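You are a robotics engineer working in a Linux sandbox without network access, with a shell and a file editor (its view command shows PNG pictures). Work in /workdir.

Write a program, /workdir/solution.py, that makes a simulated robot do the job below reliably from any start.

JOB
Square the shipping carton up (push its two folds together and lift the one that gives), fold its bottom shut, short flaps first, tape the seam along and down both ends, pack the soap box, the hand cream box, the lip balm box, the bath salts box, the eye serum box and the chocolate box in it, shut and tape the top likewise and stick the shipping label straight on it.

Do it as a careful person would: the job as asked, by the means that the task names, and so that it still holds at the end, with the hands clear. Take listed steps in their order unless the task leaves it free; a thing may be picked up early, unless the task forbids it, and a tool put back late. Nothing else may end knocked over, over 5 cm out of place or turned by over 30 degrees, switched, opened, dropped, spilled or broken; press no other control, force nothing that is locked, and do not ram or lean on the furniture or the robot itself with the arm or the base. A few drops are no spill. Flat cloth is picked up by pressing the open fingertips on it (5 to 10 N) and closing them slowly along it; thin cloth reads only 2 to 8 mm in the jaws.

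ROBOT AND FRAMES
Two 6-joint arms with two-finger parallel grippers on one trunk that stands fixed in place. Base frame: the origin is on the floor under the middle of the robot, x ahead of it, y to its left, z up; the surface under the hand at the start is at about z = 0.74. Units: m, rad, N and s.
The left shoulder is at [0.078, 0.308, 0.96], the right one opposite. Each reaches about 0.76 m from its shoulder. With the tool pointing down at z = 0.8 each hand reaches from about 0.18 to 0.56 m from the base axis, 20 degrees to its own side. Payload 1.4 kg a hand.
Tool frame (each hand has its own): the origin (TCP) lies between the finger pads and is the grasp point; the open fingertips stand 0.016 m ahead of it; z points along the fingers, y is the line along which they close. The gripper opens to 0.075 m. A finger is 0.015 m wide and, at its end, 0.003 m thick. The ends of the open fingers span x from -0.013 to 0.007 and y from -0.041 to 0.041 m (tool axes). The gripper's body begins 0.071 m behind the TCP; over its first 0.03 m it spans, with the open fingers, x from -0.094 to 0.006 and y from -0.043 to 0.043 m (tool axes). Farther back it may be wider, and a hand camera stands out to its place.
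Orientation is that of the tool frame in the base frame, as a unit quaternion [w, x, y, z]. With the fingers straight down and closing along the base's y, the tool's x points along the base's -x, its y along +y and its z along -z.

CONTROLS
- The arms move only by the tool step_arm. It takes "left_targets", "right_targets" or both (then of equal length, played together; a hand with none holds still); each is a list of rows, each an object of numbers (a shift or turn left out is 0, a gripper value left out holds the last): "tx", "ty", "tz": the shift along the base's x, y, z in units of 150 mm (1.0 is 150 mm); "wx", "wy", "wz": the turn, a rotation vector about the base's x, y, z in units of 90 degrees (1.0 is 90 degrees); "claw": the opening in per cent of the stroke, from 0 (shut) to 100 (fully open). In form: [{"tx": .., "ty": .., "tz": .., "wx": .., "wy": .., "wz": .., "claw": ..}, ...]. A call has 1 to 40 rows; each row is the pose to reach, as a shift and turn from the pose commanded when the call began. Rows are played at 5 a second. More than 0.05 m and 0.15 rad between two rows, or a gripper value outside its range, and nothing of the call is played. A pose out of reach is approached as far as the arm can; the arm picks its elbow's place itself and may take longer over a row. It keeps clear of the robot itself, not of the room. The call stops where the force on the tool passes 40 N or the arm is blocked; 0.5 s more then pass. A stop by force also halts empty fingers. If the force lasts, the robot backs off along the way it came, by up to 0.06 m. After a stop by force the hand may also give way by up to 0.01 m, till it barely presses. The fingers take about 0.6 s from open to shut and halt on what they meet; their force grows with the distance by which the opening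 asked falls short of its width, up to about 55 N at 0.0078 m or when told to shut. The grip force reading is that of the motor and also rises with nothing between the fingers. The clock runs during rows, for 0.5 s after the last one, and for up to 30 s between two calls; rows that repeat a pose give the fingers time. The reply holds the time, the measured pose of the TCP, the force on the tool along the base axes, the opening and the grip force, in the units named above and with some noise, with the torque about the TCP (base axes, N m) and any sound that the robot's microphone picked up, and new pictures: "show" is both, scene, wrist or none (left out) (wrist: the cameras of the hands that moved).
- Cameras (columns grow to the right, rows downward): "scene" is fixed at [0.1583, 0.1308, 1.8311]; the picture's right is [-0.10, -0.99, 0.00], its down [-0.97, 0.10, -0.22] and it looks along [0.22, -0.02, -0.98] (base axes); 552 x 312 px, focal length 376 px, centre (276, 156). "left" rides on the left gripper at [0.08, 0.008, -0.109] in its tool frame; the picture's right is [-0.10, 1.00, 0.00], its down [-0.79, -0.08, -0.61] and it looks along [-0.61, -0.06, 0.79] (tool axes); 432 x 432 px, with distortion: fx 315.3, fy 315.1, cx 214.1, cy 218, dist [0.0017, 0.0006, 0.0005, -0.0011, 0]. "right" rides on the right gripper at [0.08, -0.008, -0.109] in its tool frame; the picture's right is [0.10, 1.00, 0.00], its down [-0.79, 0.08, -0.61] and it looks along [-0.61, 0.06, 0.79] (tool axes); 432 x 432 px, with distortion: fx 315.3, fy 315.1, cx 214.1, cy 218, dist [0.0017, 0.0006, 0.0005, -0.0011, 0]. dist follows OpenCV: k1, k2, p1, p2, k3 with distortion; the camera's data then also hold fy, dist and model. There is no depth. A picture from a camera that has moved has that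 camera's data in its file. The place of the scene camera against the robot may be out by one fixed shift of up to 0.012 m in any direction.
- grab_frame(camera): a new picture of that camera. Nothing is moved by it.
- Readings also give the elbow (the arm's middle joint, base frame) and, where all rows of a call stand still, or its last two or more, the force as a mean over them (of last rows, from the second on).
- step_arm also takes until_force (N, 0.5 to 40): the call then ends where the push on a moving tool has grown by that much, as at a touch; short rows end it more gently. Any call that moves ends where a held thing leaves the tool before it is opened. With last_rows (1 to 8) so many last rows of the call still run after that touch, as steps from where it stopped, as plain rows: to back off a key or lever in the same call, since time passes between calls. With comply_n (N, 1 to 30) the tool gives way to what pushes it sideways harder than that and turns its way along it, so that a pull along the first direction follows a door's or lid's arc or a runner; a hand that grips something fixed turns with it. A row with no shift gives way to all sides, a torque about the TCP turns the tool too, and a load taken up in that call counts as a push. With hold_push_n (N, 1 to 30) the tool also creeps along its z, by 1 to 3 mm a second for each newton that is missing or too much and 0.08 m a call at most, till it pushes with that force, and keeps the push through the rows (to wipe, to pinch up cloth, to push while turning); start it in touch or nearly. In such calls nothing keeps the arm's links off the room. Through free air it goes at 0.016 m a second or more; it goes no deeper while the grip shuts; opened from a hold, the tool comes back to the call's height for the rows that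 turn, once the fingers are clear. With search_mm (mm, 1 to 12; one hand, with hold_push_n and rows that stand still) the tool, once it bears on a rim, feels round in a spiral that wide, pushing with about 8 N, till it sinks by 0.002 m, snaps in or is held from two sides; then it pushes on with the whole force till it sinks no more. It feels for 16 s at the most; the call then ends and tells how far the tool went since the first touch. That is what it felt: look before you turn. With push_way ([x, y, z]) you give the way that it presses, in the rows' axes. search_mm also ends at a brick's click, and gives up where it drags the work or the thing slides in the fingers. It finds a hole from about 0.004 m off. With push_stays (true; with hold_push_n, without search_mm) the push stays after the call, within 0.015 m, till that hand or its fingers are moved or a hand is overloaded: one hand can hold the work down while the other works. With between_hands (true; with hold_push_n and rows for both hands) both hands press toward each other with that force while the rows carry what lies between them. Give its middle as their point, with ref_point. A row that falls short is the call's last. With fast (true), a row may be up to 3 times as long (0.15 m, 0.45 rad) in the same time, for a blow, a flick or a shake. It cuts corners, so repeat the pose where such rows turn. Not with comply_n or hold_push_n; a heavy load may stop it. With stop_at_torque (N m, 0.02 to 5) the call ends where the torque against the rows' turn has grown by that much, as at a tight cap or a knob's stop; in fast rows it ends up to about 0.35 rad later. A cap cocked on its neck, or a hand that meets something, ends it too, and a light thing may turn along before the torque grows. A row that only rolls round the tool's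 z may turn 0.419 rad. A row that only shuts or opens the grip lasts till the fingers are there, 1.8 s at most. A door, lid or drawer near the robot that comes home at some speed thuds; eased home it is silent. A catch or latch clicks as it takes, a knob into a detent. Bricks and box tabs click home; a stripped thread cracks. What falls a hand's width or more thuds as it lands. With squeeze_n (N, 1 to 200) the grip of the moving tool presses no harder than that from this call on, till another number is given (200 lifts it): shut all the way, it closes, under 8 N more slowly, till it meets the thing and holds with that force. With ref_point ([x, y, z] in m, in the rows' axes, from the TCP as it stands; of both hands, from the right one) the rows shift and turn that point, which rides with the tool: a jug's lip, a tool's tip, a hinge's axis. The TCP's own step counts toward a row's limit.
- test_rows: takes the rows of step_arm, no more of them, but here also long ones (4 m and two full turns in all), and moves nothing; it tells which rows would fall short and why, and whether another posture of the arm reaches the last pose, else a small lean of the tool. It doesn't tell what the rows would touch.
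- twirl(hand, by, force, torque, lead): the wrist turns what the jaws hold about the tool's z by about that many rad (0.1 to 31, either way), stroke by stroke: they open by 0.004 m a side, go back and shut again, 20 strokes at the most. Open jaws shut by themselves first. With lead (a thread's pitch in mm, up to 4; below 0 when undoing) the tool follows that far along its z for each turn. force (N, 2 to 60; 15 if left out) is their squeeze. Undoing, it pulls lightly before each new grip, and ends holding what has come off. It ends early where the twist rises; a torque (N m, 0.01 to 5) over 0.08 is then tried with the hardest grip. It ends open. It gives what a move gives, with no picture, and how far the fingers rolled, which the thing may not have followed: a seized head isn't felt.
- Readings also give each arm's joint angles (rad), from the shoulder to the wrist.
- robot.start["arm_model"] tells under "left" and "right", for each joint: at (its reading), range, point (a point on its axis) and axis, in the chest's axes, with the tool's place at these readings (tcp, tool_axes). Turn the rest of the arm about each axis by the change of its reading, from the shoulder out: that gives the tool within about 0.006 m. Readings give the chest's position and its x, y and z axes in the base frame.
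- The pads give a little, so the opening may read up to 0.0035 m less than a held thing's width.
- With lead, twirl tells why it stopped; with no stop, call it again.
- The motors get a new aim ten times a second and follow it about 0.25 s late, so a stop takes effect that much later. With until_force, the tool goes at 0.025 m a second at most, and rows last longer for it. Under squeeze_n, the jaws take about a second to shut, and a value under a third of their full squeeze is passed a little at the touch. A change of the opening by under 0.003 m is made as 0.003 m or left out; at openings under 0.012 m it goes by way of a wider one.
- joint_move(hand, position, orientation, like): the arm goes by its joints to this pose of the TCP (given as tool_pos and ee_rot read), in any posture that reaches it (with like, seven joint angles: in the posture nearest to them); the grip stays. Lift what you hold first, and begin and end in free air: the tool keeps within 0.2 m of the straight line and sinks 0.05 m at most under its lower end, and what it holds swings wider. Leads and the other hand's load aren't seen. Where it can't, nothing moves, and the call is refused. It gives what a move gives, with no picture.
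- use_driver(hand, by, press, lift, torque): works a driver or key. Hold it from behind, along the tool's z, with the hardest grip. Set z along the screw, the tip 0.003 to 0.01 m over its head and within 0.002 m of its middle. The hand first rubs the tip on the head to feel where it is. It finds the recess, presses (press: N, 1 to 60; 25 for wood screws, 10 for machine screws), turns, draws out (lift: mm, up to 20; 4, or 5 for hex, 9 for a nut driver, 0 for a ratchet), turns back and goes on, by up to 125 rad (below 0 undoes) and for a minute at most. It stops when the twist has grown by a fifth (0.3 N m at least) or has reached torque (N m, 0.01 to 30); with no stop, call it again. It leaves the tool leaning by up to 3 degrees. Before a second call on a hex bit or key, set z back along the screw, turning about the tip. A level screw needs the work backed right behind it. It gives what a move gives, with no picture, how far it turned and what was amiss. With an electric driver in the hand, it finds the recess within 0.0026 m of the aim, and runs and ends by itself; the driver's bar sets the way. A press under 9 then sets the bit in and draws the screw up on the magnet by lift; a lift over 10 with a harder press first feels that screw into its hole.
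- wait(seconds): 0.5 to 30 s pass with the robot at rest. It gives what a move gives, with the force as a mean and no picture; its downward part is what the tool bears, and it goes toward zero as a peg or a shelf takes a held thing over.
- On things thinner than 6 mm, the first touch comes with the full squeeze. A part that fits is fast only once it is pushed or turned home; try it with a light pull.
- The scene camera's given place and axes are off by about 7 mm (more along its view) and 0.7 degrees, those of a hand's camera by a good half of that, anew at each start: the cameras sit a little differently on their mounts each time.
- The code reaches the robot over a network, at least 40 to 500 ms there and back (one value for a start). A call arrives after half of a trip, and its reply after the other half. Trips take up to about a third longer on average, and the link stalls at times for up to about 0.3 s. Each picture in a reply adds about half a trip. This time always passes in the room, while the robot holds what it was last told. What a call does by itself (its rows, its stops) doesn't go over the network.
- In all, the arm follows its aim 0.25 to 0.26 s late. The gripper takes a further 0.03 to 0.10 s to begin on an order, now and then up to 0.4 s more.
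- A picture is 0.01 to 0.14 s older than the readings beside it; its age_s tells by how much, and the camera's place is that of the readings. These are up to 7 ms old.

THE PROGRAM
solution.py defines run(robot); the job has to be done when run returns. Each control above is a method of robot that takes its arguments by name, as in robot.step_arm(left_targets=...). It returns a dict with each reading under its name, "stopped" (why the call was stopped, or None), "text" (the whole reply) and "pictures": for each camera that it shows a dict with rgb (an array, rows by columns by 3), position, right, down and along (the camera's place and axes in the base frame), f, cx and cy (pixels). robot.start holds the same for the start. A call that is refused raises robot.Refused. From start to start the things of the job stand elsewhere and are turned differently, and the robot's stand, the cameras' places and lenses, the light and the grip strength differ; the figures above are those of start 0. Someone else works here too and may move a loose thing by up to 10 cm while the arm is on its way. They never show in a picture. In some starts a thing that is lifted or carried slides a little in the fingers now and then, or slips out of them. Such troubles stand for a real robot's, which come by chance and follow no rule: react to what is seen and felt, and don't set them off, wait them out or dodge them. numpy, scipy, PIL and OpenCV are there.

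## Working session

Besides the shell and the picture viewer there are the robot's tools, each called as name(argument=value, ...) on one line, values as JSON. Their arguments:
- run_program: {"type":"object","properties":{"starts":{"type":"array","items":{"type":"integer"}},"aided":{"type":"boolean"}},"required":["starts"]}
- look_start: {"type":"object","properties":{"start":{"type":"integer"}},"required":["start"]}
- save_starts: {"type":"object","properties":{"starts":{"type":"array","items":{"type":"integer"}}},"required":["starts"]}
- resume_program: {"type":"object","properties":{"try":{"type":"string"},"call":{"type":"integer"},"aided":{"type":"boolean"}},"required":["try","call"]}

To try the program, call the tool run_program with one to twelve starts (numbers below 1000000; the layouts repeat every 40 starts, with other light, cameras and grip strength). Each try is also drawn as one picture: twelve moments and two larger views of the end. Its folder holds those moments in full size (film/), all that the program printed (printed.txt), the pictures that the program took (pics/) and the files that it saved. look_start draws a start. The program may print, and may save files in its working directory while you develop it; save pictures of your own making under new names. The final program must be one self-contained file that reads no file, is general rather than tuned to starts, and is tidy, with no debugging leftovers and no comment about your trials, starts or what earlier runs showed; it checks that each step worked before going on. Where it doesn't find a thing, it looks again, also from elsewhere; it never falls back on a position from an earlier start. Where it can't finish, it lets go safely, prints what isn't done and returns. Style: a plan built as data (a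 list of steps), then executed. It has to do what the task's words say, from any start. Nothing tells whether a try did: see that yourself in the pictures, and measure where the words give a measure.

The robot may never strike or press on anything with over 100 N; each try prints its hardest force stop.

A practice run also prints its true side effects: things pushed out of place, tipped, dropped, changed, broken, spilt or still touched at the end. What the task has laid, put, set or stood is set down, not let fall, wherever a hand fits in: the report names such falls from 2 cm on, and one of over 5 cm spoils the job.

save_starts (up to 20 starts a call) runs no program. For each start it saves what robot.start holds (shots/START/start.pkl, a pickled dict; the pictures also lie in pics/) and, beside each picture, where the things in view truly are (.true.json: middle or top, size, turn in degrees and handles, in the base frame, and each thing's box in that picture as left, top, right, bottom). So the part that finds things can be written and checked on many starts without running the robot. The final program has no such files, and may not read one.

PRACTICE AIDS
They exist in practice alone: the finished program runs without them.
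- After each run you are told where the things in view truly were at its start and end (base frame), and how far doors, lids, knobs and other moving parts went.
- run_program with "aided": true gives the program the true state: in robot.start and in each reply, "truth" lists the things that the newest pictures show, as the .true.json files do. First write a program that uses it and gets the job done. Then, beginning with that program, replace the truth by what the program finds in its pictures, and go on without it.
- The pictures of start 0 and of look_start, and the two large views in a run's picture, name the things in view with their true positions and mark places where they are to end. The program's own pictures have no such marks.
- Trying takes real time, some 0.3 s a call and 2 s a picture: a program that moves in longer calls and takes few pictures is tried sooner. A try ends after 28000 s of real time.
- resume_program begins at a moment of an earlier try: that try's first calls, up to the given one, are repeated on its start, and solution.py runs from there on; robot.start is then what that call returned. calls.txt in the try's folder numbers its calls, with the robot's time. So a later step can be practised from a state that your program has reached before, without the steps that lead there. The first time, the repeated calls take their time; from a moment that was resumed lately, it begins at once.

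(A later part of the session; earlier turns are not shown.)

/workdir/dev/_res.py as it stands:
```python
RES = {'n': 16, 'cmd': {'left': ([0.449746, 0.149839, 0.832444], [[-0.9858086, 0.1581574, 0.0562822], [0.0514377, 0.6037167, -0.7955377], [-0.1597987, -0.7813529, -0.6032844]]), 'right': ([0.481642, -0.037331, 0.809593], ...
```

run_program(starts=[13], aided=true)

```text
start 13: the program ran to its end; ended at 115 s after 61 calls; force stops 0; side effects: none; picture: runs/022_start13/film.png
truly, at the start (base frame, m): shipping carton middle [0.485, 0.11, 0.742], turned -90.0 degrees; soap box middle [0.39, 0.31, 0.754], turned -86.0 degrees; shipping carton inside top [0.443, 0.11, 0.818], turned -90.0 degrees; hand cream box middle [0.39, 0.405, 0.755], turned -95.0 degrees; lip balm box middle [0.512, 0.31, 0.752], turned -93.0 degrees; bath salts box middle [0.512, 0.405, 0.756], turned -84.0 degrees; eye serum box middle [0.634, 0.31, 0.756], turned -88.0 degrees; chocolate box middle [0.634, 0.405, 0.751], turned -94.0 degrees; shipping label middle [0.47, -0.41, 0.815], turned -90.0 degrees; shipping carton back bottom flap middle [0.399, -0.04, 0.751], turned to 0.0 degrees (shut 90.0, open 0.0); shipping carton front bottom flap middle [0.399, 0.11, 0.742], turned to 0.0 degrees (shut 90.0, open 0.0); shipping carton left bottom flap middle [0.403, 0.145, 0.748], turned to 0.0 degrees (shut 90.0, open 0.0); shipping carton back wall middle [0.485, -0.04, 0.751], turned to 178.0 degrees (shut 90.0, open 0.0); shipping carton left wall middle [0.485, 0.145, 0.748], turned to 2.0 degrees (shut 90.0, open 0.0); shipping carton back top flap middle [0.571, -0.04, 0.751], turned to 0.0 degrees (shut 90.0, open 0.0); shipping carton front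 top flap middle [0.571, 0.11, 0.742], turned to 0.0 degrees (shut 90.0, open 0.0)
truly, at the end (base frame, m): shipping carton middle [0.484, 0.092, 0.742], turned -89.0 degrees; soap box middle [0.39, 0.31, 0.754], turned -86.0 degrees; shipping carton inside top [0.442, 0.091, 0.818], turned -89.0 degrees; hand cream box middle [0.39, 0.405, 0.755], turned -95.0 degrees; lip balm box middle [0.512, 0.31, 0.752], turned -93.0 degrees; bath salts box middle [0.512, 0.405, 0.756], turned -84.0 degrees; eye serum box middle [0.634, 0.31, 0.756], turned -88.0 degrees; chocolate box middle [0.634, 0.405, 0.751], turned -94.0 degrees; shipping label middle [0.47, -0.41, 0.815], turned -90.0 degrees; blue tape gun middle [0.51, -0.254, 0.769], turned 4.0 degrees; shipping carton right wall middle [0.488, -0.093, 0.744], turned to 2.0 degrees (shut 90.0, open 0.0); shipping carton left wall middle [0.484, 0.127, 0.748], turned to 2.0 degrees (shut 90.0, open 0.0); shipping carton right bottom flap middle [0.406, -0.095, 0.744], turned to 0.2 degrees (shut 90.0, open 0.0); shipping carton back wall middle [0.487, -0.058, 0.751], turned to 178.0 degrees (shut 90.0, open 0.0); shipping carton left bottom flap middle [0.401, 0.125, 0.748], turned to -0.1 degrees (shut 90.0, open 0.0); shipping carton right top flap middle [0.571, -0.091, 0.744], turned to 0.0 degrees (shut 90.0, open 0.0)
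truly, parts that move: shipping carton back bottom flap turns from 90 (shut) to 0 (open) degrees: 0 at the start, 0 to 0 on the way, 0 at the end; shipping carton front bottom flap turns from 90 (shut) to 0 (open) degrees: 0 at the start, 0 to 0 on the way, 0 at the end; shipping carton left bottom flap turns from 90 (shut) to 0 (open) degrees: 0 at the start, -0.1 to 0 on the way, -0.1 at the end; shipping carton back wall turns from 90 (shut) to 0 (open) degrees: 178 at the start, 173.3 to 178 on the way, 178 at the end; shipping carton left wall turns from 90 (shut) to 0 (open) degrees: 2 at the start, 2 to 6.7 on the way, 2 at the end; shipping carton back top flap turns from 90 (shut) to 0 (open) degrees: 0 at the start, 0 to 0 on the way, 0 at the end; shipping carton front top flap turns from 90 (shut) to 0 (open) degrees: 0 at the start, 0 to 0 on the way, 0 at the end; shipping carton left top flap turns from 90 (shut) to 0 (open) degrees: 0 at the start, 0 to 0 on the way, 0 at the end
(0, 15, 35, 6, 21) theta 6.7 tilt 4 yaw -88.0 z0 [2.6 4.6] z1 18 7 F 19 -18
(0, 15, 35, 14, 21) theta 5.9 tilt 4 yaw -88.0 z0 [3.2 6.4] z1 20 7 F 17 -17
(0, 15, 35, -5, 21) theta 6.1 tilt 4 yaw -88.0 z0 [1.9 3.1] z1 18 4 F 19 -19
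(18, 10, 30, 6, 21) theta 2.0 tilt 2 yaw -86.0 z0 [2.2 5.6] z1 14 9 F 19 -18
(18, 10, 30, -5, 21) theta 2.0 tilt 2 yaw -85.0 z0 [2.5 3.8] z1 15 6 F 19 -18
(0, 0, 35, 0, 21) theta 6.0 tilt 4 yaw -88.0 z0 [2.3 4.5] z1 19 5 F 18 -18
(0, 0, 22, 0, 21) theta 2.0 tilt 2 yaw -89.0 z0 [2.5 2.4] z1 17 4 F 19 -18
(0, 15, 45, 0, 21) theta 2.0 tilt 2 yaw -88.0 z0 [2.7 5.4] z1 19 5 F 18 -16
(0, 15, 35, 0, 17) theta 2.0 tilt 2 yaw -88.0 z0 [2.8 4.8] z1 18 4 F 14 -13
(0, 15, 35, 0, 13) theta 2.0 tilt 3 yaw -88.0 z0 [1.5 4.4] z1 18 5 F 11 -10
```

```bash
cd /workdir; ls; ls dev
```

```text
__pycache__
dev
pics
runs
shots
solution.py
start0
_res.py
aik.py
e1.py
e10.py
e2.py
e3.py
e4.py
e5.py
e6.py
e7.py
e8.py
e9.py
last.sh
lib0.py
mk.sh
mont.py
pe.py
r2.py
r3.py
reach.py
res.py
```

```bash
cd /workdir/dev; cat lib0.py; cat mk.sh last.sh res.py mont.py
```

```text
import math, time
import numpy as np
import cv2
from scipy.spatial.transform import Rotation as Rot

MODEL = {'arm_model': {'left': {'at': [-0.09041, 0.15795, 0.0, 1.75493, 1.22819, 1.58371, -0.09669], 'range': [[-2.58309, 3.01942], [-1.53589, 2.05949], [0.0, 0.0], [0.03491, 3.05433], [-1.53589, 1.53589], [0.03491, 3.10669], [-2.05949, 2.05949]], 'point': [[0.06, 0.3, -0.0409], [0.0799, 0.3018, 0.0], [0.0799, 0.3018, 0.0], [0.1213, 0.3055, 0.2607], [0.3712, 0.3282, 0.2351], [0.4105, 0.3318, 0.1611], [0.3712, 0.3287, 0.1258]], 'axis': [[0.0, 0.0, -1.0], [-0.0902, 0.9959, 0.0], [0.0, 0.0, 0.0], [-0.0902, 0.9959, 0.0], [-0.0902, 0.9959, 0.0], [0.9959, 0.0902, 0.0005], [0.0006, -0.013, 0.9999]], 'slides': [False, False, False, False, False, False, False], 'tcp': [0.3271, 0.3306, -0.0052], 'tool_axes': [[-1.0, 0.0064, 0.0007], [0.0064, 0.9999, 0.013], [-0.0006, 0.013, -0.9999]]}, 'right': {'at': [0.78976, 0.33807, 0.0, 1.52751, 1.27479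, 1.57272, 0.78697], 'range': [[-2.58309, 3.01942], [-1.53589, 2.05949], [0.0, 0.0], [0.03491, 3.05433], [-1.53589, 1.53589], [0.03491, 3.10669], [-2.05949, 2.05949]], 'point': [[0.06, -0.3, -0.0409], [0.0741, -0.2858, 0.0], [0.0741, -0.2858, 0.0], [0.1357, -0.2236, 0.2491], [0.313, -0.0447, 0.2353], [0.3409, -0.0166, 0.1613], [0.3132, -0.0447, 0.126]], 'axis': [[0.0, 0.0, 1.0], [-0.7102, 0.704, 0.0], [0.0, 0.0, 0.0], [-0.7102, 0.704, 0.0], [-0.7102, 0.704, 0.0], [-0.704, -0.7102, -0.0012], [0.0022, -0.0005, -1.0]], 'slides': [False, False, False, False, False, False, False], 'tcp': [0.2695, -0.0449, -0.0051], 'tool_axes': [[-1.0, -0.0028, -0.0022], [-0.0028, 1.0, -0.0005], [0.0022, -0.0005, -1.0]]}}, 'chest position': [-0.0, 0.0, 0.9602]}
KP = np.array([80, 80, 80, 10, 10, 10.0])
HANDS = ("left", "right")
def V(*a): return np.array(a, float)
def unit(v):
    v = np.asarray(v, float); return v / (np.linalg.norm(v) + 1e-12)
def rotv(v): return Rot.from_rotvec(np.asarray(v, float)).as_matrix()
def logr(R): return Rot.from_matrix(R).as_rotvec()
def quat_to_R(q): return Rot.from_quat([q[1], q[2], q[3], q[0]]).as_matrix()
def R_to_quat(R):
    x, y, z, w = Rot.from_matrix(R).as_quat(); return [float(w), float(x), float(y), float(z)]
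def frame(z, x=None, y=None):
    z = unit(z)
    if x is not None:
        x = unit(np.asarray(x, float) - z * np.dot(x, z)); y = np.cross(z, x)
    else:
        y = unit(np.asarray(y, float) - z * np.dot(y, z)); x = np.cross(y, z)
    return np.stack([x, y, z], 1)
def Rz(deg): return rotv([0, 0, math.radians(deg)])
def Ry(deg): return rotv([0, math.radians(deg), 0])
def Rx(deg): return rotv([math.radians(deg), 0, 0])
DOWN = frame([0, 0, -1], x=[-1, 0, 0])

def rodr(a, t):
    K = np.array([[0, -a[2], a[1]], [a[2], 0, -a[0]], [-a[1], a[0], 0]])
    return np.eye(3) + math.sin(t) * K + (1 - math.cos(t)) * K @ K

L1, L2, OFF, L3, LZ, LX, R0, ZS = 0.264, 0.2523, -0.240, 0.074, 0.1664, 0.044, 0.02, 0.9602
LIM = np.array([[-2.583, 3.019], [-1.536, 2.059], [0.035, 3.054], [-1.536, 1.536], [0.035, 3.107], [-2.059, 2.059]])
def aik(h, p, R):
    """joint angles and margin (rad; negative = out of range or reach)"""
    sg = 1 if h == 'right' else -1
    W = p - LZ * R[:, 2] - LX * R[:, 0] - V(0.06, -0.3 * sg, ZS)
    az = math.atan2(W[1], W[0]); er = V(math.cos(az), math.sin(az), 0); et = V(-er[1], er[0], 0)
    z = R[:, 2]; b = math.asin(max(-1, min(1, z @ et))); phi = math.atan2(z @ er, -z[2])
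    if phi < -2: phi += 2 * math.pi
    x0 = -(math.cos(phi) * er + math.sin(phi) * V(0, 0, 1)); c = math.atan2(R[:, 0] @ np.cross(z, x0), R[:, 0] @ x0)
    r = math.hypot(W[0], W[1]) - R0 - L3 * math.sin(phi); hh = W[2] + L3 * math.cos(phi)
    d = math.hypot(r, hh); ce = (d * d - L1 * L1 - L2 * L2) / (2 * L1 * L2)
    e = math.acos(max(-1, min(1, ce)))
    q2 = math.atan2(r, hh) - math.atan2(L2 * math.sin(e), L1 + L2 * math.cos(e)); q3 = e - OFF
    q = V(az * sg, q2, q3, math.pi - phi - q2 - q3, math.pi / 2 - sg * b, sg * c)
    m = min(np.minimum(q - LIM[:, 0], LIM[:, 1] - q).min(), (L1 + L2 - 0.003 - d) * 10)
    return q, m
class Kin:
    IDX = [0, 1, 3, 4, 5, 6]
    def __init__(s, start, hand):
        m = start["arm_model"][hand]
        c = np.array(start["chest position"]); 
        s.at = np.array(m["at"])[s.IDX]; s.lim = np.array(m["range"])[s.IDX]
        s.pt = np.array(m["point"])[s.IDX] + c
        s.ax = np.array([unit(a) for a in np.array(m["axis"])[s.IDX]])
        s.p0 = np.array(m["tcp"]) + c
        s.R0 = Rot.from_matrix(np.array(m["tool_axes"]).T).as_matrix()
    def fk(s, q, full=False):
        R = np.eye(3); t = np.zeros(3); P = []; A = []
        for i in range(6):
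            P.append(R @ s.pt[i] + t); A.append(R @ s.ax[i])
            r = rodr(s.ax[i], q[i] - s.at[i])
            t = t + R @ (s.pt[i] - r @ s.pt[i]); R = R @ r
        p = R @ s.p0 + t
        if full: return p, R @ s.R0, np.array(P), np.array(A)
        return p, R @ s.R0
    def jac(s, q):
        p, R, P, A = s.fk(q, True)
        return np.vstack([np.cross(A, p - P).T, A.T])
    def ik(s, p, R, q0, n=60):
        q = np.array(q0, float)
        for _ in range(n):
            pp, RR, P, A = s.fk(q, True)
            e = np.r_[p - pp, 0.2 * logr(R @ RR.T)]
            if e @ e < 1e-9: break
            J = np.vstack([np.cross(A, pp - P).T, 0.2 * A.T])
            dq = J.T @ np.linalg.solve(J @ J.T + 1e-4 * np.eye(6), e)
            dq *= min(1, 0.5 / (np.abs(dq).max() + 1e-9))
            q = np.clip(q + dq, s.lim[:, 0], s.lim[:, 1])
        return q, float(np.linalg.norm(e))
    def margin(s, q): return float(np.minimum(q - s.lim[:, 0], s.lim[:, 1] - q).min())

class Bot:
    def __init__(s, robot):
        s.r = robot; s.last = robot.start; s.n = 0
        s.kin = {h: Kin(robot.start if "arm_model" in robot.start else MODEL, h) for h in HANDS}
        s.cmd = {h: s.pose(h) for h in HANDS}
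        if "RES" in globals():
            s.n = RES["n"]; s.cmd = {h: (np.array(p), Rot.from_matrix(R).as_matrix()) for h, (p, R) in RES["cmd"].items()}
    def pose(s, h): return np.array(s.last[h + "_tool_pos"]), quat_to_R(s.last[h + "_ee_rot"])
    def q(s, h): return np.array(s.last[h + "_joint angles"])[Kin.IDX]
    def force(s, h): return np.array(s.last[h + "_contact_force"])
    def take(s, rep):
        s.n += 1
        s.last = {**s.last, **rep}; return rep
    def log(s):
        import pickle
        with open("log.pkl", "ab") as f:
            pickle.dump(dict(n=s.n, cmd=dict(s.cmd), **{k: v for k, v in s.last.items() if k != "pictures"}), f)
    def bias(s, h, p, R, F, at=None, M=(0, 0, 0)):
        """pose to command so that the tool stands at p, R while it exerts F at the point 'at'"""
        k = s.kin[h]; q, m = aik(h, np.array(p, float), R)
        if m < 0: print('  bias IK', h, np.round(p, 3), q.round(2), round(m, 2))
        F = np.array(F, float); M = np.array(M, float) + (np.cross(np.array(at) - p, F) if at is not None else 0)
        p0, R0_ = k.fk(q); p1, R1 = k.fk(q + k.jac(q).T @ np.r_[F, M] / KP)
        return np.array(p) + p1 - p0, R1 @ R0_.T @ R
    def play(s, paths, **kw):
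        """paths: hand -> list of (p, R, claw)"""
        n = max(len(p) for p in paths.values())
        if s.kin:
            for h, path in paths.items():
                q = s.q(h)
                for j, (p, R, c) in enumerate(path):
                    q, e = aik(h, p, R)
                    if e < 0:
                        print(f"  IK! {h} row {j}/{len(path)} e={e:.4f} p={p.round(3)} q={q.round(2)}"); break
        for i in range(0, n, 40):
            a = {}
            for h, path in paths.items():
                path = (path + [path[-1]] * (n - len(path)))[i:i + 40]
                p0, R0 = s.cmd[h]; rows = []
                for p, R, c in path:
                    t = (p - p0) / 0.15; w = logr(R @ R0.T) / (math.pi / 2)
                    row = dict(zip(("tx", "ty", "tz", "wx", "wy", "wz"), map(float, np.r_[t, w])))
                    if c is not None: row["claw"] = float(c)
                    rows.append(row)
                a[h + "_targets"] = rows
            rep = s.take(s.r.step_arm(**a, **kw))
            for h, path in paths.items():
                pp = (path + [path[-1]] * (n - len(path)))[i:i + 40][-1]
                s.cmd[h] = (pp[0], pp[1])
            extra = [l for l in rep["text"].split("\n") if not l.startswith(("t:", "left_", "right_", "left joints", "right joints", "chest", "truth", "stops so far"))]
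            if extra: print(f"  [{s.n}] NOTE", [e[:110] for e in extra])
            if rep["stopped"] or any("short" in l or "reach" in l for l in extra):
                for h in paths: s.cmd[h] = s.pose(h)
                break
        s.log()
        return rep
    def line(s, a, b, step=0.03, rstep=0.12, claw=None, n=None):
        (p0, R0), (p1, R1) = a, b
        w = logr(R1 @ R0.T)
        n = n or max(1, math.ceil(np.linalg.norm(p1 - p0) / step), math.ceil(np.linalg.norm(w) / rstep))
        return [(p0 + (p1 - p0) * k / n, rotv(w * k / n) @ R0, claw) for k in range(1, n + 1)]
    def go(s, step=0.03, claw=None, kw={}, **tg):
        paths = {}
        for h, way in tg.items():
            if isinstance(way, tuple): way = [way]
            cur = s.cmd[h]; path = []
            for p, R in way:
                b = (np.array(p, float), cur[1] if R is None else R)
                path += s.line(cur, b, step, claw=claw); cur = b
            paths[h] = path
        return s.play(paths, **kw)
    def grab(s, cam):
        rep = s.take(s.r.grab_frame(camera=cam)); return rep["pictures"][cam]
    def show(s, tag="", hands=HANDS):
        for h in hands:
            p, R = s.pose(h); pc, Rc = s.cmd[h]
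            print(f"[{s.n}] {tag} t={s.last['t']:.1f} {h[0]} p={p.round(4)} err={((p-pc)*1000).round(1)} rerr={np.degrees(logr(R@Rc.T)).round(1)} F={s.force(h)} op={s.last[h+'_opening']} q={s.q(h).round(2)}")
    def truth(s, name):
        for t in s.last.get("truth", []):
            if t["name"] == name: return t
    def grip(s, h, claw, n=4, **kw):
        p, R = s.cmd[h]
        return s.play({h: [(p, R, claw)] * n}, **kw)
    def settle(s, h, p, R, n=2):
        for _ in range(n):
            pm, Rm = s.pose(h); pc, Rc = s.cmd[h]
            s.go(**{h: (pc + (p - pm), R @ Rm.T @ Rc)})
def cam_pose(hand, eye, at, up):
    """tool pose that puts the hand camera at eye looking at 'at' with picture-up 'up'"""
    sg = 1 if hand == "right" else -1
    along = unit([-0.61, 0.06 * sg, 0.79]); down = unit([-0.79, 0.08 * sg, -0.61])
    C = frame(along, y=down)
    W = frame(np.array(at) - np.array(eye), y=-np.array(up, float))
    R = W @ C.T
    return np.array(eye) - R @ V(0.08, -0.008 * sg, -0.109), R
def carton_state(b):
    out = []; head = ""
    for t in b.last.get("truth", []):
        n = t["name"]
        if n == "shipping carton": head = f"C{t['centre']} yaw {t['yaw']} tilt {t['tilt']}"
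        elif n.startswith("shipping carton") and "now" in t:
            w = n.split()[2:4]
            out.append(w[0][0].upper() + w[1][0] + f"={t['now']:g}")
    return " ".join([head] + sorted(out))
def snap(b, tag="", cam="scene"):
    b.grab(cam); print(f"[{b.n}] {tag}:", carton_state(b))
def brief(b, tag="", hands=HANDS):
    s = f"[{b.n}] {tag} t={b.last['t']:.0f}"
    for h in hands:
        p, R = b.pose(h); pc, Rc = b.cmd[h]
        s += f" | {h[0]} {p.round(3)} e{((p-pc)*1000).round(0)} r{np.degrees(logr(R@Rc.T)).round(0)} F{b.force(h).round(0)} op{b.last[h+'_opening']*1000:.0f}"
    print(s.replace(". ", " ").replace(".]", "]"))
np.set_printoptions(suppress=True, linewidth=200)
class Finger:
    """a hand used as a pusher: tip = point in tool frame"""
    def __init__(s, b, h, R, T=(0, 0, 0.016)): s.b, s.h, s.R, s.T = b, h, R, np.array(T, float)
    def __call__(s, tip, F=(0, 0, 0), R=None):
        R = s.R if R is None else R
        return s.b.bias(s.h, np.array(tip, float) - R @ s.T, R, F, tip)
    def at(s):
        p, R = s.b.pose(s.h); return p + R @ s.T
    def go(s, *tips, F=(0, 0, 0), step=0.03, **k): return s.b.go(step=step, **{s.h: [s(t, F) for t in tips]}, **k)

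def hover(F, tip, n=2):
    """bring the measured tip to 'tip' by correcting the command"""
    b = F.b
    for _ in range(n):
        e = np.array(tip) - F.at()
        if np.linalg.norm(e) < 0.0012: break
        p, R = b.cmd[F.h]; b.go(**{F.h: (p + e, R)})
def shift(b, h, *ds, step=0.01, **k):
    p, R = b.cmd[h]
    return b.go(step=step, **{h: [(p + np.array(d, float), R) for d in ds]}, **k)
def sync(b, ps, step=0.012, claw=None, **kw):
    """both hands through the same list of waypoints, in step"""
    path = {h: [] for h in ps[0]}; cur = dict(b.cmd)
    for p in ps:
        st = p.get("step", step); hs = [h for h in HANDS if h in p]
        n = max(len(b.line(cur[h], p[h], st)) for h in hs)
        for h in hs: path[h] += b.line(cur[h], p[h], n=n, claw=p.get("claw", claw)); cur[h] = p[h]
    return b.play({h: v for h, v in path.items() if h in HANDS}, **kw)
def wall_angle(b):
    for t in b.last.get("truth", []):
        if t["name"].endswith(("left wall", "right wall")): return t["now"]
        if t["name"].endswith("back wall"): return 180 - t["now"]
#!/bin/bash
cd /workdir/dev; cat "$@" > /workdir/solution.py; python3 -m py_compile /workdir/solution.py
#!/bin/bash
ls -d /workdir/runs/* | sort | tail -${1:-1} | head -1
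"""res.py RUN CALL -> dev/_res.py with the commanded poses at that call"""
import sys,pickle,glob,numpy as np
d=glob.glob(f'/workdir/runs/{int(sys.argv[1]):03d}_*')[0]; n=int(sys.argv[2])
L=[]
with open(d+'/log.pkl','rb') as f:
    try:
        while True: L.append(pickle.load(f))
    except EOFError: pass
e=[l for l in L if l['n']<=n][-1]
cmd={h:(np.round(p,6).tolist(),np.round(R,7).tolist()) for h,(p,R) in e['cmd'].items()}
open('/workdir/dev/_res.py','w').write(f"RES = {dict(n=n,cmd=cmd)!r}\n")
print(d,e['n'],e['t'])
import sys,cv2,glob,numpy as np
out=sys.argv[1]; cols=int(sys.argv[2]); sc=float(sys.argv[3]); fs=sys.argv[4:]
ims=[]
for f in fs:
    im=cv2.imread(f); im=cv2.resize(im,None,fx=sc,fy=sc,interpolation=cv2.INTER_CUBIC if sc>1 else cv2.INTER_AREA)
    cv2.putText(im,f.split('/')[-1][:-4],(3,14),0,0.45,(0,255,255),1); ims.append(im)
h=max(i.shape[0] for i in ims); w=max(i.shape[1] for i in ims)
rows=(len(ims)+cols-1)//cols
M=np.zeros((rows*h,cols*w,3),np.uint8)
for k,i in enumerate(ims): M[k//cols*h:k//cols*h+i.shape[0],k%cols*w:k%cols*w+i.shape[1]]=i
cv2.imwrite(out,M)
```

```bash
cd /workdir/dev; cat e8.py; echo ------; cat e9.py; echo -----; cat e10.py; ls ../runs; ls ../runs/019*/ ../runs/019*/film
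```

```text
def run(robot):
    b = Bot(robot)
    cx, cy = 0.48, 0.108
    L = Finger(b, 'left', Ry(-15) @ Rx(-35) @ DOWN); R = Finger(b, 'right', Ry(-20) @ Rx(6) @ DOWN)
    zl, zr = 0.7445, 0.745
    def pose(al, be, F):
        a, c = math.radians(al), math.radians(be)
        A = V(cx, cy + 0.113, zl + 0.22 * math.sin(a))
        C = V(cx, cy + 0.108 - 0.22 * math.cos(a) - 0.15 * math.cos(c) - 0.006, zr - 0.005 + 0.15 * math.sin(c))
        d = unit(C - A)
        return dict(left=L(A, F * d), right=R(C, -F * d, R=Ry(-20) @ Rx(6 - be * 0.2) @ DOWN))
    for s in ((11, 12, 15), (8, 25, 11), (3, 40, 8), (0, 60, 6), (0, 90, 5), (0, 110, 5)):
        b.go(step=0.008, **pose(*s)); brief(b, s); snap(b, '', 'right')
    b.grab('scene')
    shift(b, 'right', (0, -0.1, 0.01), step=0.01); brief(b); snap(b)
    b.take(robot.wait(seconds=10)); snap(b, 'wait')
------
def run(robot):
    b = Bot(robot)
    cx, cy = 0.485, 0.11
    L = Finger(b, 'left', Rz(18) @ Ry(-10) @ Rx(-30) @ DOWN); R = Finger(b, 'right', Ry(-20) @ Rx(12) @ DOWN)
    b.go(right=R([cx, cy - 0.278, 0.85]), left=L([cx, cy + 0.125, 0.85]), claw=0)
    b.go(left=L([cx, cy + 0.125, 0.757]), right=R([cx, cy - 0.278, 0.757]))
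    b.go(left=L([cx, cy + 0.125, 0.733]), right=R([cx, cy - 0.278, 0.733]), step=0.004); brief(b)
    zl = L.at()[2]; zr = R.at()[2]
    b.go(left=L([cx, cy + 0.125, zl + 0.003]), right=R([cx, cy - 0.278, zr + 0.006]))
    def pose(al, be, F, dz=0):
        a, c = math.radians(al), math.radians(be)
        yb = cy - 0.11 - 0.04 * min(1, al / 40) * 0
        A = V(cx, yb + 0.003 + 0.22 * math.cos(a), zl + 0.22 * math.sin(a))
        C = V(cx, yb - 0.15 * math.cos(c) - 0.008, zr - 0.004 + 0.15 * math.sin(c))
        d = unit(C - A); w = V(0, 0, -dz)
        return dict(left=L(A, F * d + w), right=R(C, -F * d + w, R=Ry(-20 - be * 0.12) @ Rx(12) @ DOWN))
    def seq(*ss):
        ps = [pose(*s) for s in ss]
        path = {h: [] for h in HANDS}; cur = dict(b.cmd)
        for p in ps:
            n = max(len(b.line(cur[h], p[h], 0.012)) for h in HANDS)
            for h in HANDS: path[h] += b.line(cur[h], p[h], n=n); cur[h] = p[h]
        b.play(path); brief(b, ss[-1]); snap(b, '', 'right')
    seq((0, 2, 3, 1.5), (0, 2, 21, 2.5))
    seq((5, 2, 21), (11, 4, 20))
    seq((13, 15, 14), (20, 30, 10), (30, 47, 7))
    seq((37, 62, 6), (42, 83, 6))
    seq((35, 70, 3), (20, 75, 3), (0, 90, 2))
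    b.go(step=0.01, left=L([cx, cy + 0.14, 0.77]), right=(b.cmd['right'][0] + V(0, -0.06, 0), None)); brief(b); snap(b)
-----
def trial(b, RL, RR, F, dl=0, dr=0, lift=0.022):
    for cam in ('right', 'left', 'scene'):
        b.grab(cam); t = b.truth('shipping carton')
        if t: break
    Y = Rz(t['yaw'] + 90); c = V(*t['centre'][:2], 0)
    P = lambda y, z: c + Y @ V(0, y, z)
    L = Finger(b, 'left', Y @ RL @ DOWN); R = Finger(b, 'right', Y @ RR @ DOWN)
    sync(b, [dict(left=L(P(0.128, 0.79)), right=R(P(-0.278, 0.79)), step=0.03), dict(left=L(P(0.128, 0.757)), right=R(P(-0.278, 0.757)), step=0.02), dict(left=L(P(0.128, 0.733)), right=R(P(-0.278, 0.733)), step=0.005)], claw=0)
    zl = L.at()[2] + dl; zr = R.at()[2] + dr
    def pose(F, up, w=0):
        A, C = P(0.113, zl + up), P(-0.268, zr + 0.001); d = unit(C - A)
        return dict(left=L(A, F * d - V(0, 0, w)), right=R(C, -F * d - V(0, 0, 1)))
    sync(b, [dict(left=L(P(0.128, zl + 0.003)), right=R(P(-0.278, zr + 0.005))), pose(3, 0, 2), pose(F, 0, 2)])
    z0 = (L.at()[2] - zl, R.at()[2] - zr)
    sync(b, [pose(F, lift)], step=0.006); b.grab('right'); a = wall_angle(b); t = b.truth('shipping carton')
    res = f"theta {a} tilt {t and t['tilt']} yaw {t and t['yaw']} z0 {np.round(np.array(z0)*1000,1)} z1 {(L.at()[2]-zl)*1000:.0f} {(R.at()[2]-zr)*1000:.0f} F {b.force('left')[1]:.0f} {b.force('right')[1]:.0f}"
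    sync(b, [pose(F * 0.6, 0.002), pose(0, 0.002), dict(left=L(P(0.135, 0.76)), right=R(P(-0.28, 0.76))), dict(left=L(P(0.135, 0.82)), right=R(P(-0.28, 0.82)), step=0.03)], step=0.015)
    return res
def run(robot):
    b = Bot(robot)
    b.go(right=(V(0.47, -0.16, 0.85), Ry(-20) @ DOWN), left=(V(0.47, 0.24, 0.85), Ry(-15) @ DOWN), claw=0)
    for yl, pl, tl, tr, F in ((0, 15, 35, 6, 21), (0, 15, 35, 14, 21), (0, 15, 35, -5, 21), (18, 10, 30, 6, 21), (18, 10, 30, -5, 21), (0, 0, 35, 0, 21), (0, 0, 22, 0, 21), (0, 15, 45, 0, 21), (0, 15, 35, 0, 17), (0, 15, 35, 0, 13)):
        print((yl, pl, tl, tr, F), trial(b, Rz(yl) @ Ry(-pl) @ Rx(-tl), Ry(-20) @ Rx(tr), F))
002_start1
004_start3
005_start3
006_start4
007_start19
008_start19
009_start19
010_start19
011_start19
012_start13
013_start13
014_start13
015_start13
016_start13
017_start13
018_start13
019_start13
020_start13
021_start13
022_start13
../runs/019_start13/:
calls.txt
film
film.png
log.pkl
pics
printed.txt
solution.py

../runs/019_start13/film:
00_0s.png
01_6s.png
02_11s.png
03_11s.png
04_17s.png
05_25s.png
06_27s.png
07_30s.png
08_40s.png
09_40s.png
10_40s.png
11_40s.png
```

View /workdir/start0/pics/000_scene.png

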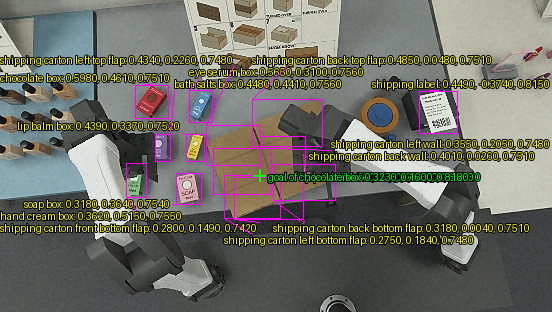

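View /workdir/runs/019_start13/film.png

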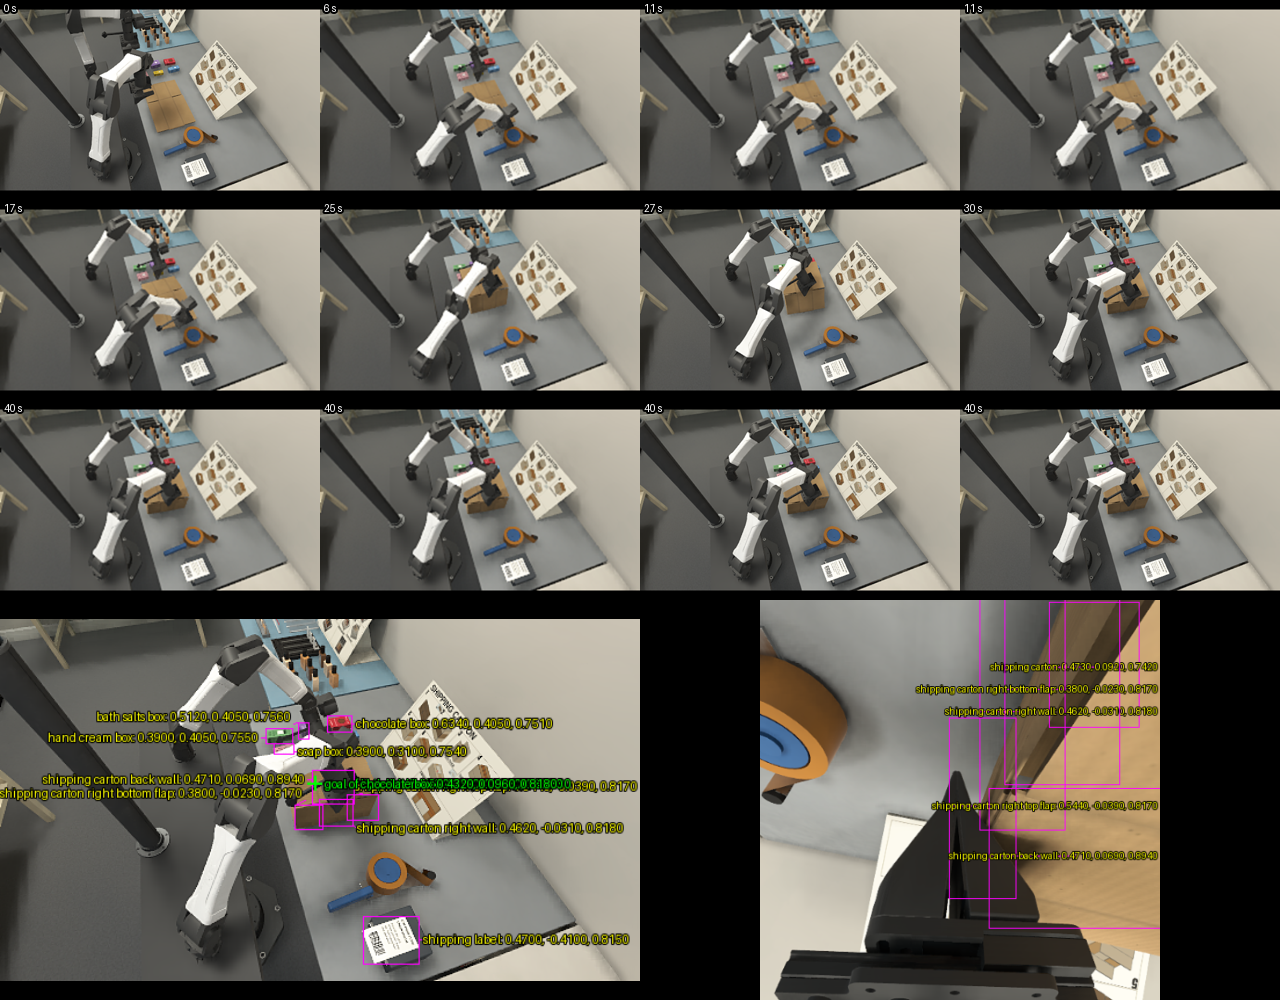

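```bash
cd /workdir; cat runs/019_start13/printed.txt | cut -c1-220; cat runs/019_start13/calls.txt | cut -c1-150 | tail -30; python3 - <<'E'
import json
d=json.load(open('/workdir/shots/13/pics/000_scene.true.json')) if True else None
for t in (d if isinstance(d,list) else d.get('things',d)):
    print(t)
E
ls pics | head -20
```

```text
[17] (11, 12, 15) t=17 | l [0.472 0.22  0.799] e[ 15  51 -22] r[11 -2  4] F[-3 12  2] op0 | r [ 0.482 -0.138  0.791] e[  2 -73 -24] r[-13   1  -6] F[ -2 -12  -1] op0
[18] : C[0.482, 0.107, 0.762] yaw -88.0 tilt 11 Bw=157.5 Lb=0 Lt=0 Lw=22.5 Rb=0.2 Rw=22.5
[19] (8, 25, 11) t=18 | l [0.475 0.222 0.795] e[ 10  39 -13] r[ 8 -1  3] F[-2  8  0] op0 | r [ 0.48 -0.13  0.82] e[  3 -52 -12] r[-10   1  -4] F[ 4 -7  0] op0
[20] : C[0.484, 0.107, 0.761] yaw -89.0 tilt 10 Bw=146.7 Lb=0 Lt=0 Lw=33.3 Rb=0.2 Rw=33.3
[21] (3, 40, 8) t=20 | l [0.478 0.223 0.776] e[  7  29 -11] r[ 6 -1  2] F[-3  6  1] op0 | r [ 0.476 -0.114  0.852] e[  1 -37  -2] r[-7  0 -2] F[-0 -7  2] op0
[22] : C[0.485, 0.106, 0.751] yaw -90.0 tilt 5 Bb=0 Bw=137 Lb=0 Lt=0 Lw=43 Rb=0.2 Rw=43
[23] (0, 60, 6) t=22 | l [0.477 0.225 0.766] e[ 3 22 -8] r[ 5 -0  2] F[-1  5  1] op0 | r [ 0.475 -0.072  0.888] e[  1 -24   7] r[-4 -1 -1] F[ 1 -3  2] op0
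[24] : C[0.484, 0.106, 0.746] yaw -90.0 tilt 2 Bb=0 Bw=118.7 Lb=0 Lt=0 Lw=61.3 Rb=0.2 Rw=61.3
[25] (0, 90, 5) t=24 | l [0.477 0.221 0.767] e[ 0 13 -6] r[3 0 1] F[ 1  5 -1] op0 | r [0.488 0.025 0.91 ] e[18  4 15] r[ 2 -5 -0] F[-4 -5  4] op0
[26] : C[0.485, 0.1, 0.748] yaw -90.0 tilt 3 Bw=78.1 Lb=0 Lt=1.5 Lw=101.9 Rb=0.2 Rt=-0 Rw=101.9
[27] (0, 110, 5) t=26 | l [0.479 0.222 0.768] e[ 1 13 -5] r[2 1 2] F[ 1  2 -0] op0 | r [0.451 0.034 0.88 ] e[ -3 -22   7] r[-5  1 -0] F[2 0 5] op0
[28] : C[0.474, 0.088, 0.751] yaw -96.0 tilt 4 Bw=65.6 Lb=0 Lt=1.7 Lw=114.4 Rb=0.2 Rt=-0 Rw=114.4
[30]  t=30 | l [0.478 0.215 0.771] e[ 0  6 -3] r[1 0 1] F[ 0  0 -0] op0 | r [ 0.453 -0.046  0.879] e[-1 -2 -3] r[-1  0 -0] F[2 2 1] op0
[31] : C[0.473, 0.092, 0.742] yaw -95.0 tilt 0 Bw=98.8 Lb=0 Lt=1.4 Lw=81.2 Rb=0.2 Rt=-0 Rw=81.2
[33] wait: C[0.473, 0.092, 0.742] yaw -95.0 tilt 0 Bw=98.8 Lb=0 Lt=1.4 Lw=81.2 Rb=0.2 Rt=-0 Rw=81.2
4 7.0 s step_arm
5 7.0 s grab_frame
6 9.1 s step_arm
7 9.2 s grab_frame
8 11.2 s step_arm
9 11.3 s grab_frame
10 11.4 s grab_frame
11 12.8 s step_arm
12 12.9 s grab_frame
13 14.2 s step_arm
14 14.2 s grab_frame
15 15.7 s step_arm
16 15.7 s grab_frame
17 17.2 s step_arm
18 17.2 s grab_frame
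19 18.5 s step_arm
20 18.6 s grab_frame
21 20.0 s step_arm
22 20.1 s grab_frame
23 21.7 s step_arm
24 21.8 s grab_frame
25 24.5 s step_arm
26 24.6 s grab_frame
27 26.5 s step_arm
28 26.5 s grab_frame
29 26.7 s grab_frame
30 29.6 s step_arm
31 29.7 s grab_frame
32 40.3 s wait
33 40.4 s grab_frame
{'name': 'shipping carton', 'centre': [0.485, 0.11, 0.742], 'size': [0.22, 0.096, 0.004], 'yaw': -90.0, 'tilt': 0, 'foot_top_z': [0.74, 0.743]}
{'name': 'soap box', 'centre': [0.39, 0.31, 0.754], 'size': [0.052, 0.028, 0.078], 'yaw': -86.0, 'tilt': 90, 'foot_top_z': [0.74, 0.768]}
{'name': 'shipping carton inside', 'top': [0.443, 0.11, 0.818], 'size': [0.208, 0.138], 'yaw': -90.0}
{'name': 'hand cream box', 'centre': [0.39, 0.405, 0.755], 'size': [0.04, 0.03, 0.095], 'yaw': -95.0, 'tilt': 90, 'foot_top_z': [0.74, 0.77]}
{'name': 'lip balm box', 'centre': [0.512, 0.31, 0.752], 'size': [0.03, 0.024, 0.072], 'yaw': -93.0, 'tilt': 90, 'foot_top_z': [0.74, 0.764], 'box': [265, 104, 282, 115]}
{'name': 'bath salts box', 'centre': [0.512, 0.405, 0.756], 'size': [0.05, 0.032, 0.075], 'yaw': -84.0, 'tilt': 90, 'foot_top_z': [0.74, 0.772], 'box': [260, 86, 277, 103]}
{'name': 'eye serum box', 'centre': [0.634, 0.31, 0.756], 'size': [0.032, 0.032, 0.085], 'yaw': -88.0, 'tilt': 90, 'foot_top_z': [0.74, 0.772], 'box': [289, 96, 310, 110]}
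{'name': 'chocolate box', 'centre': [0.634, 0.405, 0.751], 'size': [0.054, 0.022, 0.085], 'yaw': -94.0, 'tilt': 90, 'foot_top_z': [0.74, 0.762], 'box': [282, 83, 303, 97]}
{'name': 'shipping label', 'centre': [0.47, -0.41, 0.815], 'size': [0.076, 0.114, 0.0], 'yaw': -90.0, 'tilt': 0, 'foot_top_z': [0.814, 0.816], 'box': [313, 256, 361, 297]}
{'name': 'shipping carton back bottom flap', 'centre': [0.399, -0.04, 0.751], 'handles': [[0.369, -0.076, 0.751]], 'moves': 'turns', 'axis': [0.0, -1.0, 0.0], 'pivot': [0.437, -0.04, 0.751], 'now': 0.0, 'shut_open': [90.0, 0.0], 'box': [255, 157, 292, 212]}
{'name': 'shipping carton front bottom flap', 'centre': [0.399, 0.11, 0.742], 'handles': [[0.369, 0.146, 0.742]], 'moves': 'turns', 'axis': [0.0, 1.0, 0.0], 'pivot': [0.437, 0.11, 0.742], 'now': 0.0, 'shut_open': [90.0, 0.0], 'box': [247, 139, 273, 178]}
{'name': 'shipping carton left bottom flap', 'centre': [0.403, 0.145, 0.748], 'handles': [[0.373, 0.121, 0.749]], 'moves': 'turns', 'axis': [0.0, -1.0, 0.03], 'pivot': [0.441, 0.145, 0.748], 'now': 0.0, 'shut_open': [90.0, 0.0], 'box': [248, 130, 274, 161]}
{'name': 'shipping carton back wall', 'centre': [0.485, -0.04, 0.751], 'moves': 'turns', 'axis': [-1.0, 0.0, 0.0], 'pivot': [0.485, -0.15, 0.749], 'now': 178.0, 'shut_open': [90.0, 0.0], 'box': [274, 151, 319, 207]}
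{'name': 'shipping carton left wall', 'centre': [0.485, 0.145, 0.748], 'moves': 'turns', 'axis': [-1.0, 0.0, 0.0], 'pivot': [0.485, 0.07, 0.749], 'now': 2.0, 'shut_open': [90.0, 0.0], 'box': [263, 124, 296, 156]}
{'name': 'shipping carton back top flap', 'centre': [0.571, -0.04, 0.751], 'handles': [[0.601, -0.04, 0.751]], 'moves': 'turns', 'axis': [0.0, 1.0, 0.0], 'pivot': [0.533, -0.04, 0.751], 'now': 0.0, 'shut_open': [90.0, 0.0], 'box': [297, 147, 338, 199]}
{'name': 'shipping carton front top flap', 'centre': [0.571, 0.11, 0.742], 'handles': [[0.601, 0.11, 0.742]], 'moves': 'turns', 'axis': [0.0, -1.0, 0.0], 'pivot': [0.533, 0.11, 0.742], 'now': 0.0, 'shut_open': [90.0, 0.0]}
m.png
```

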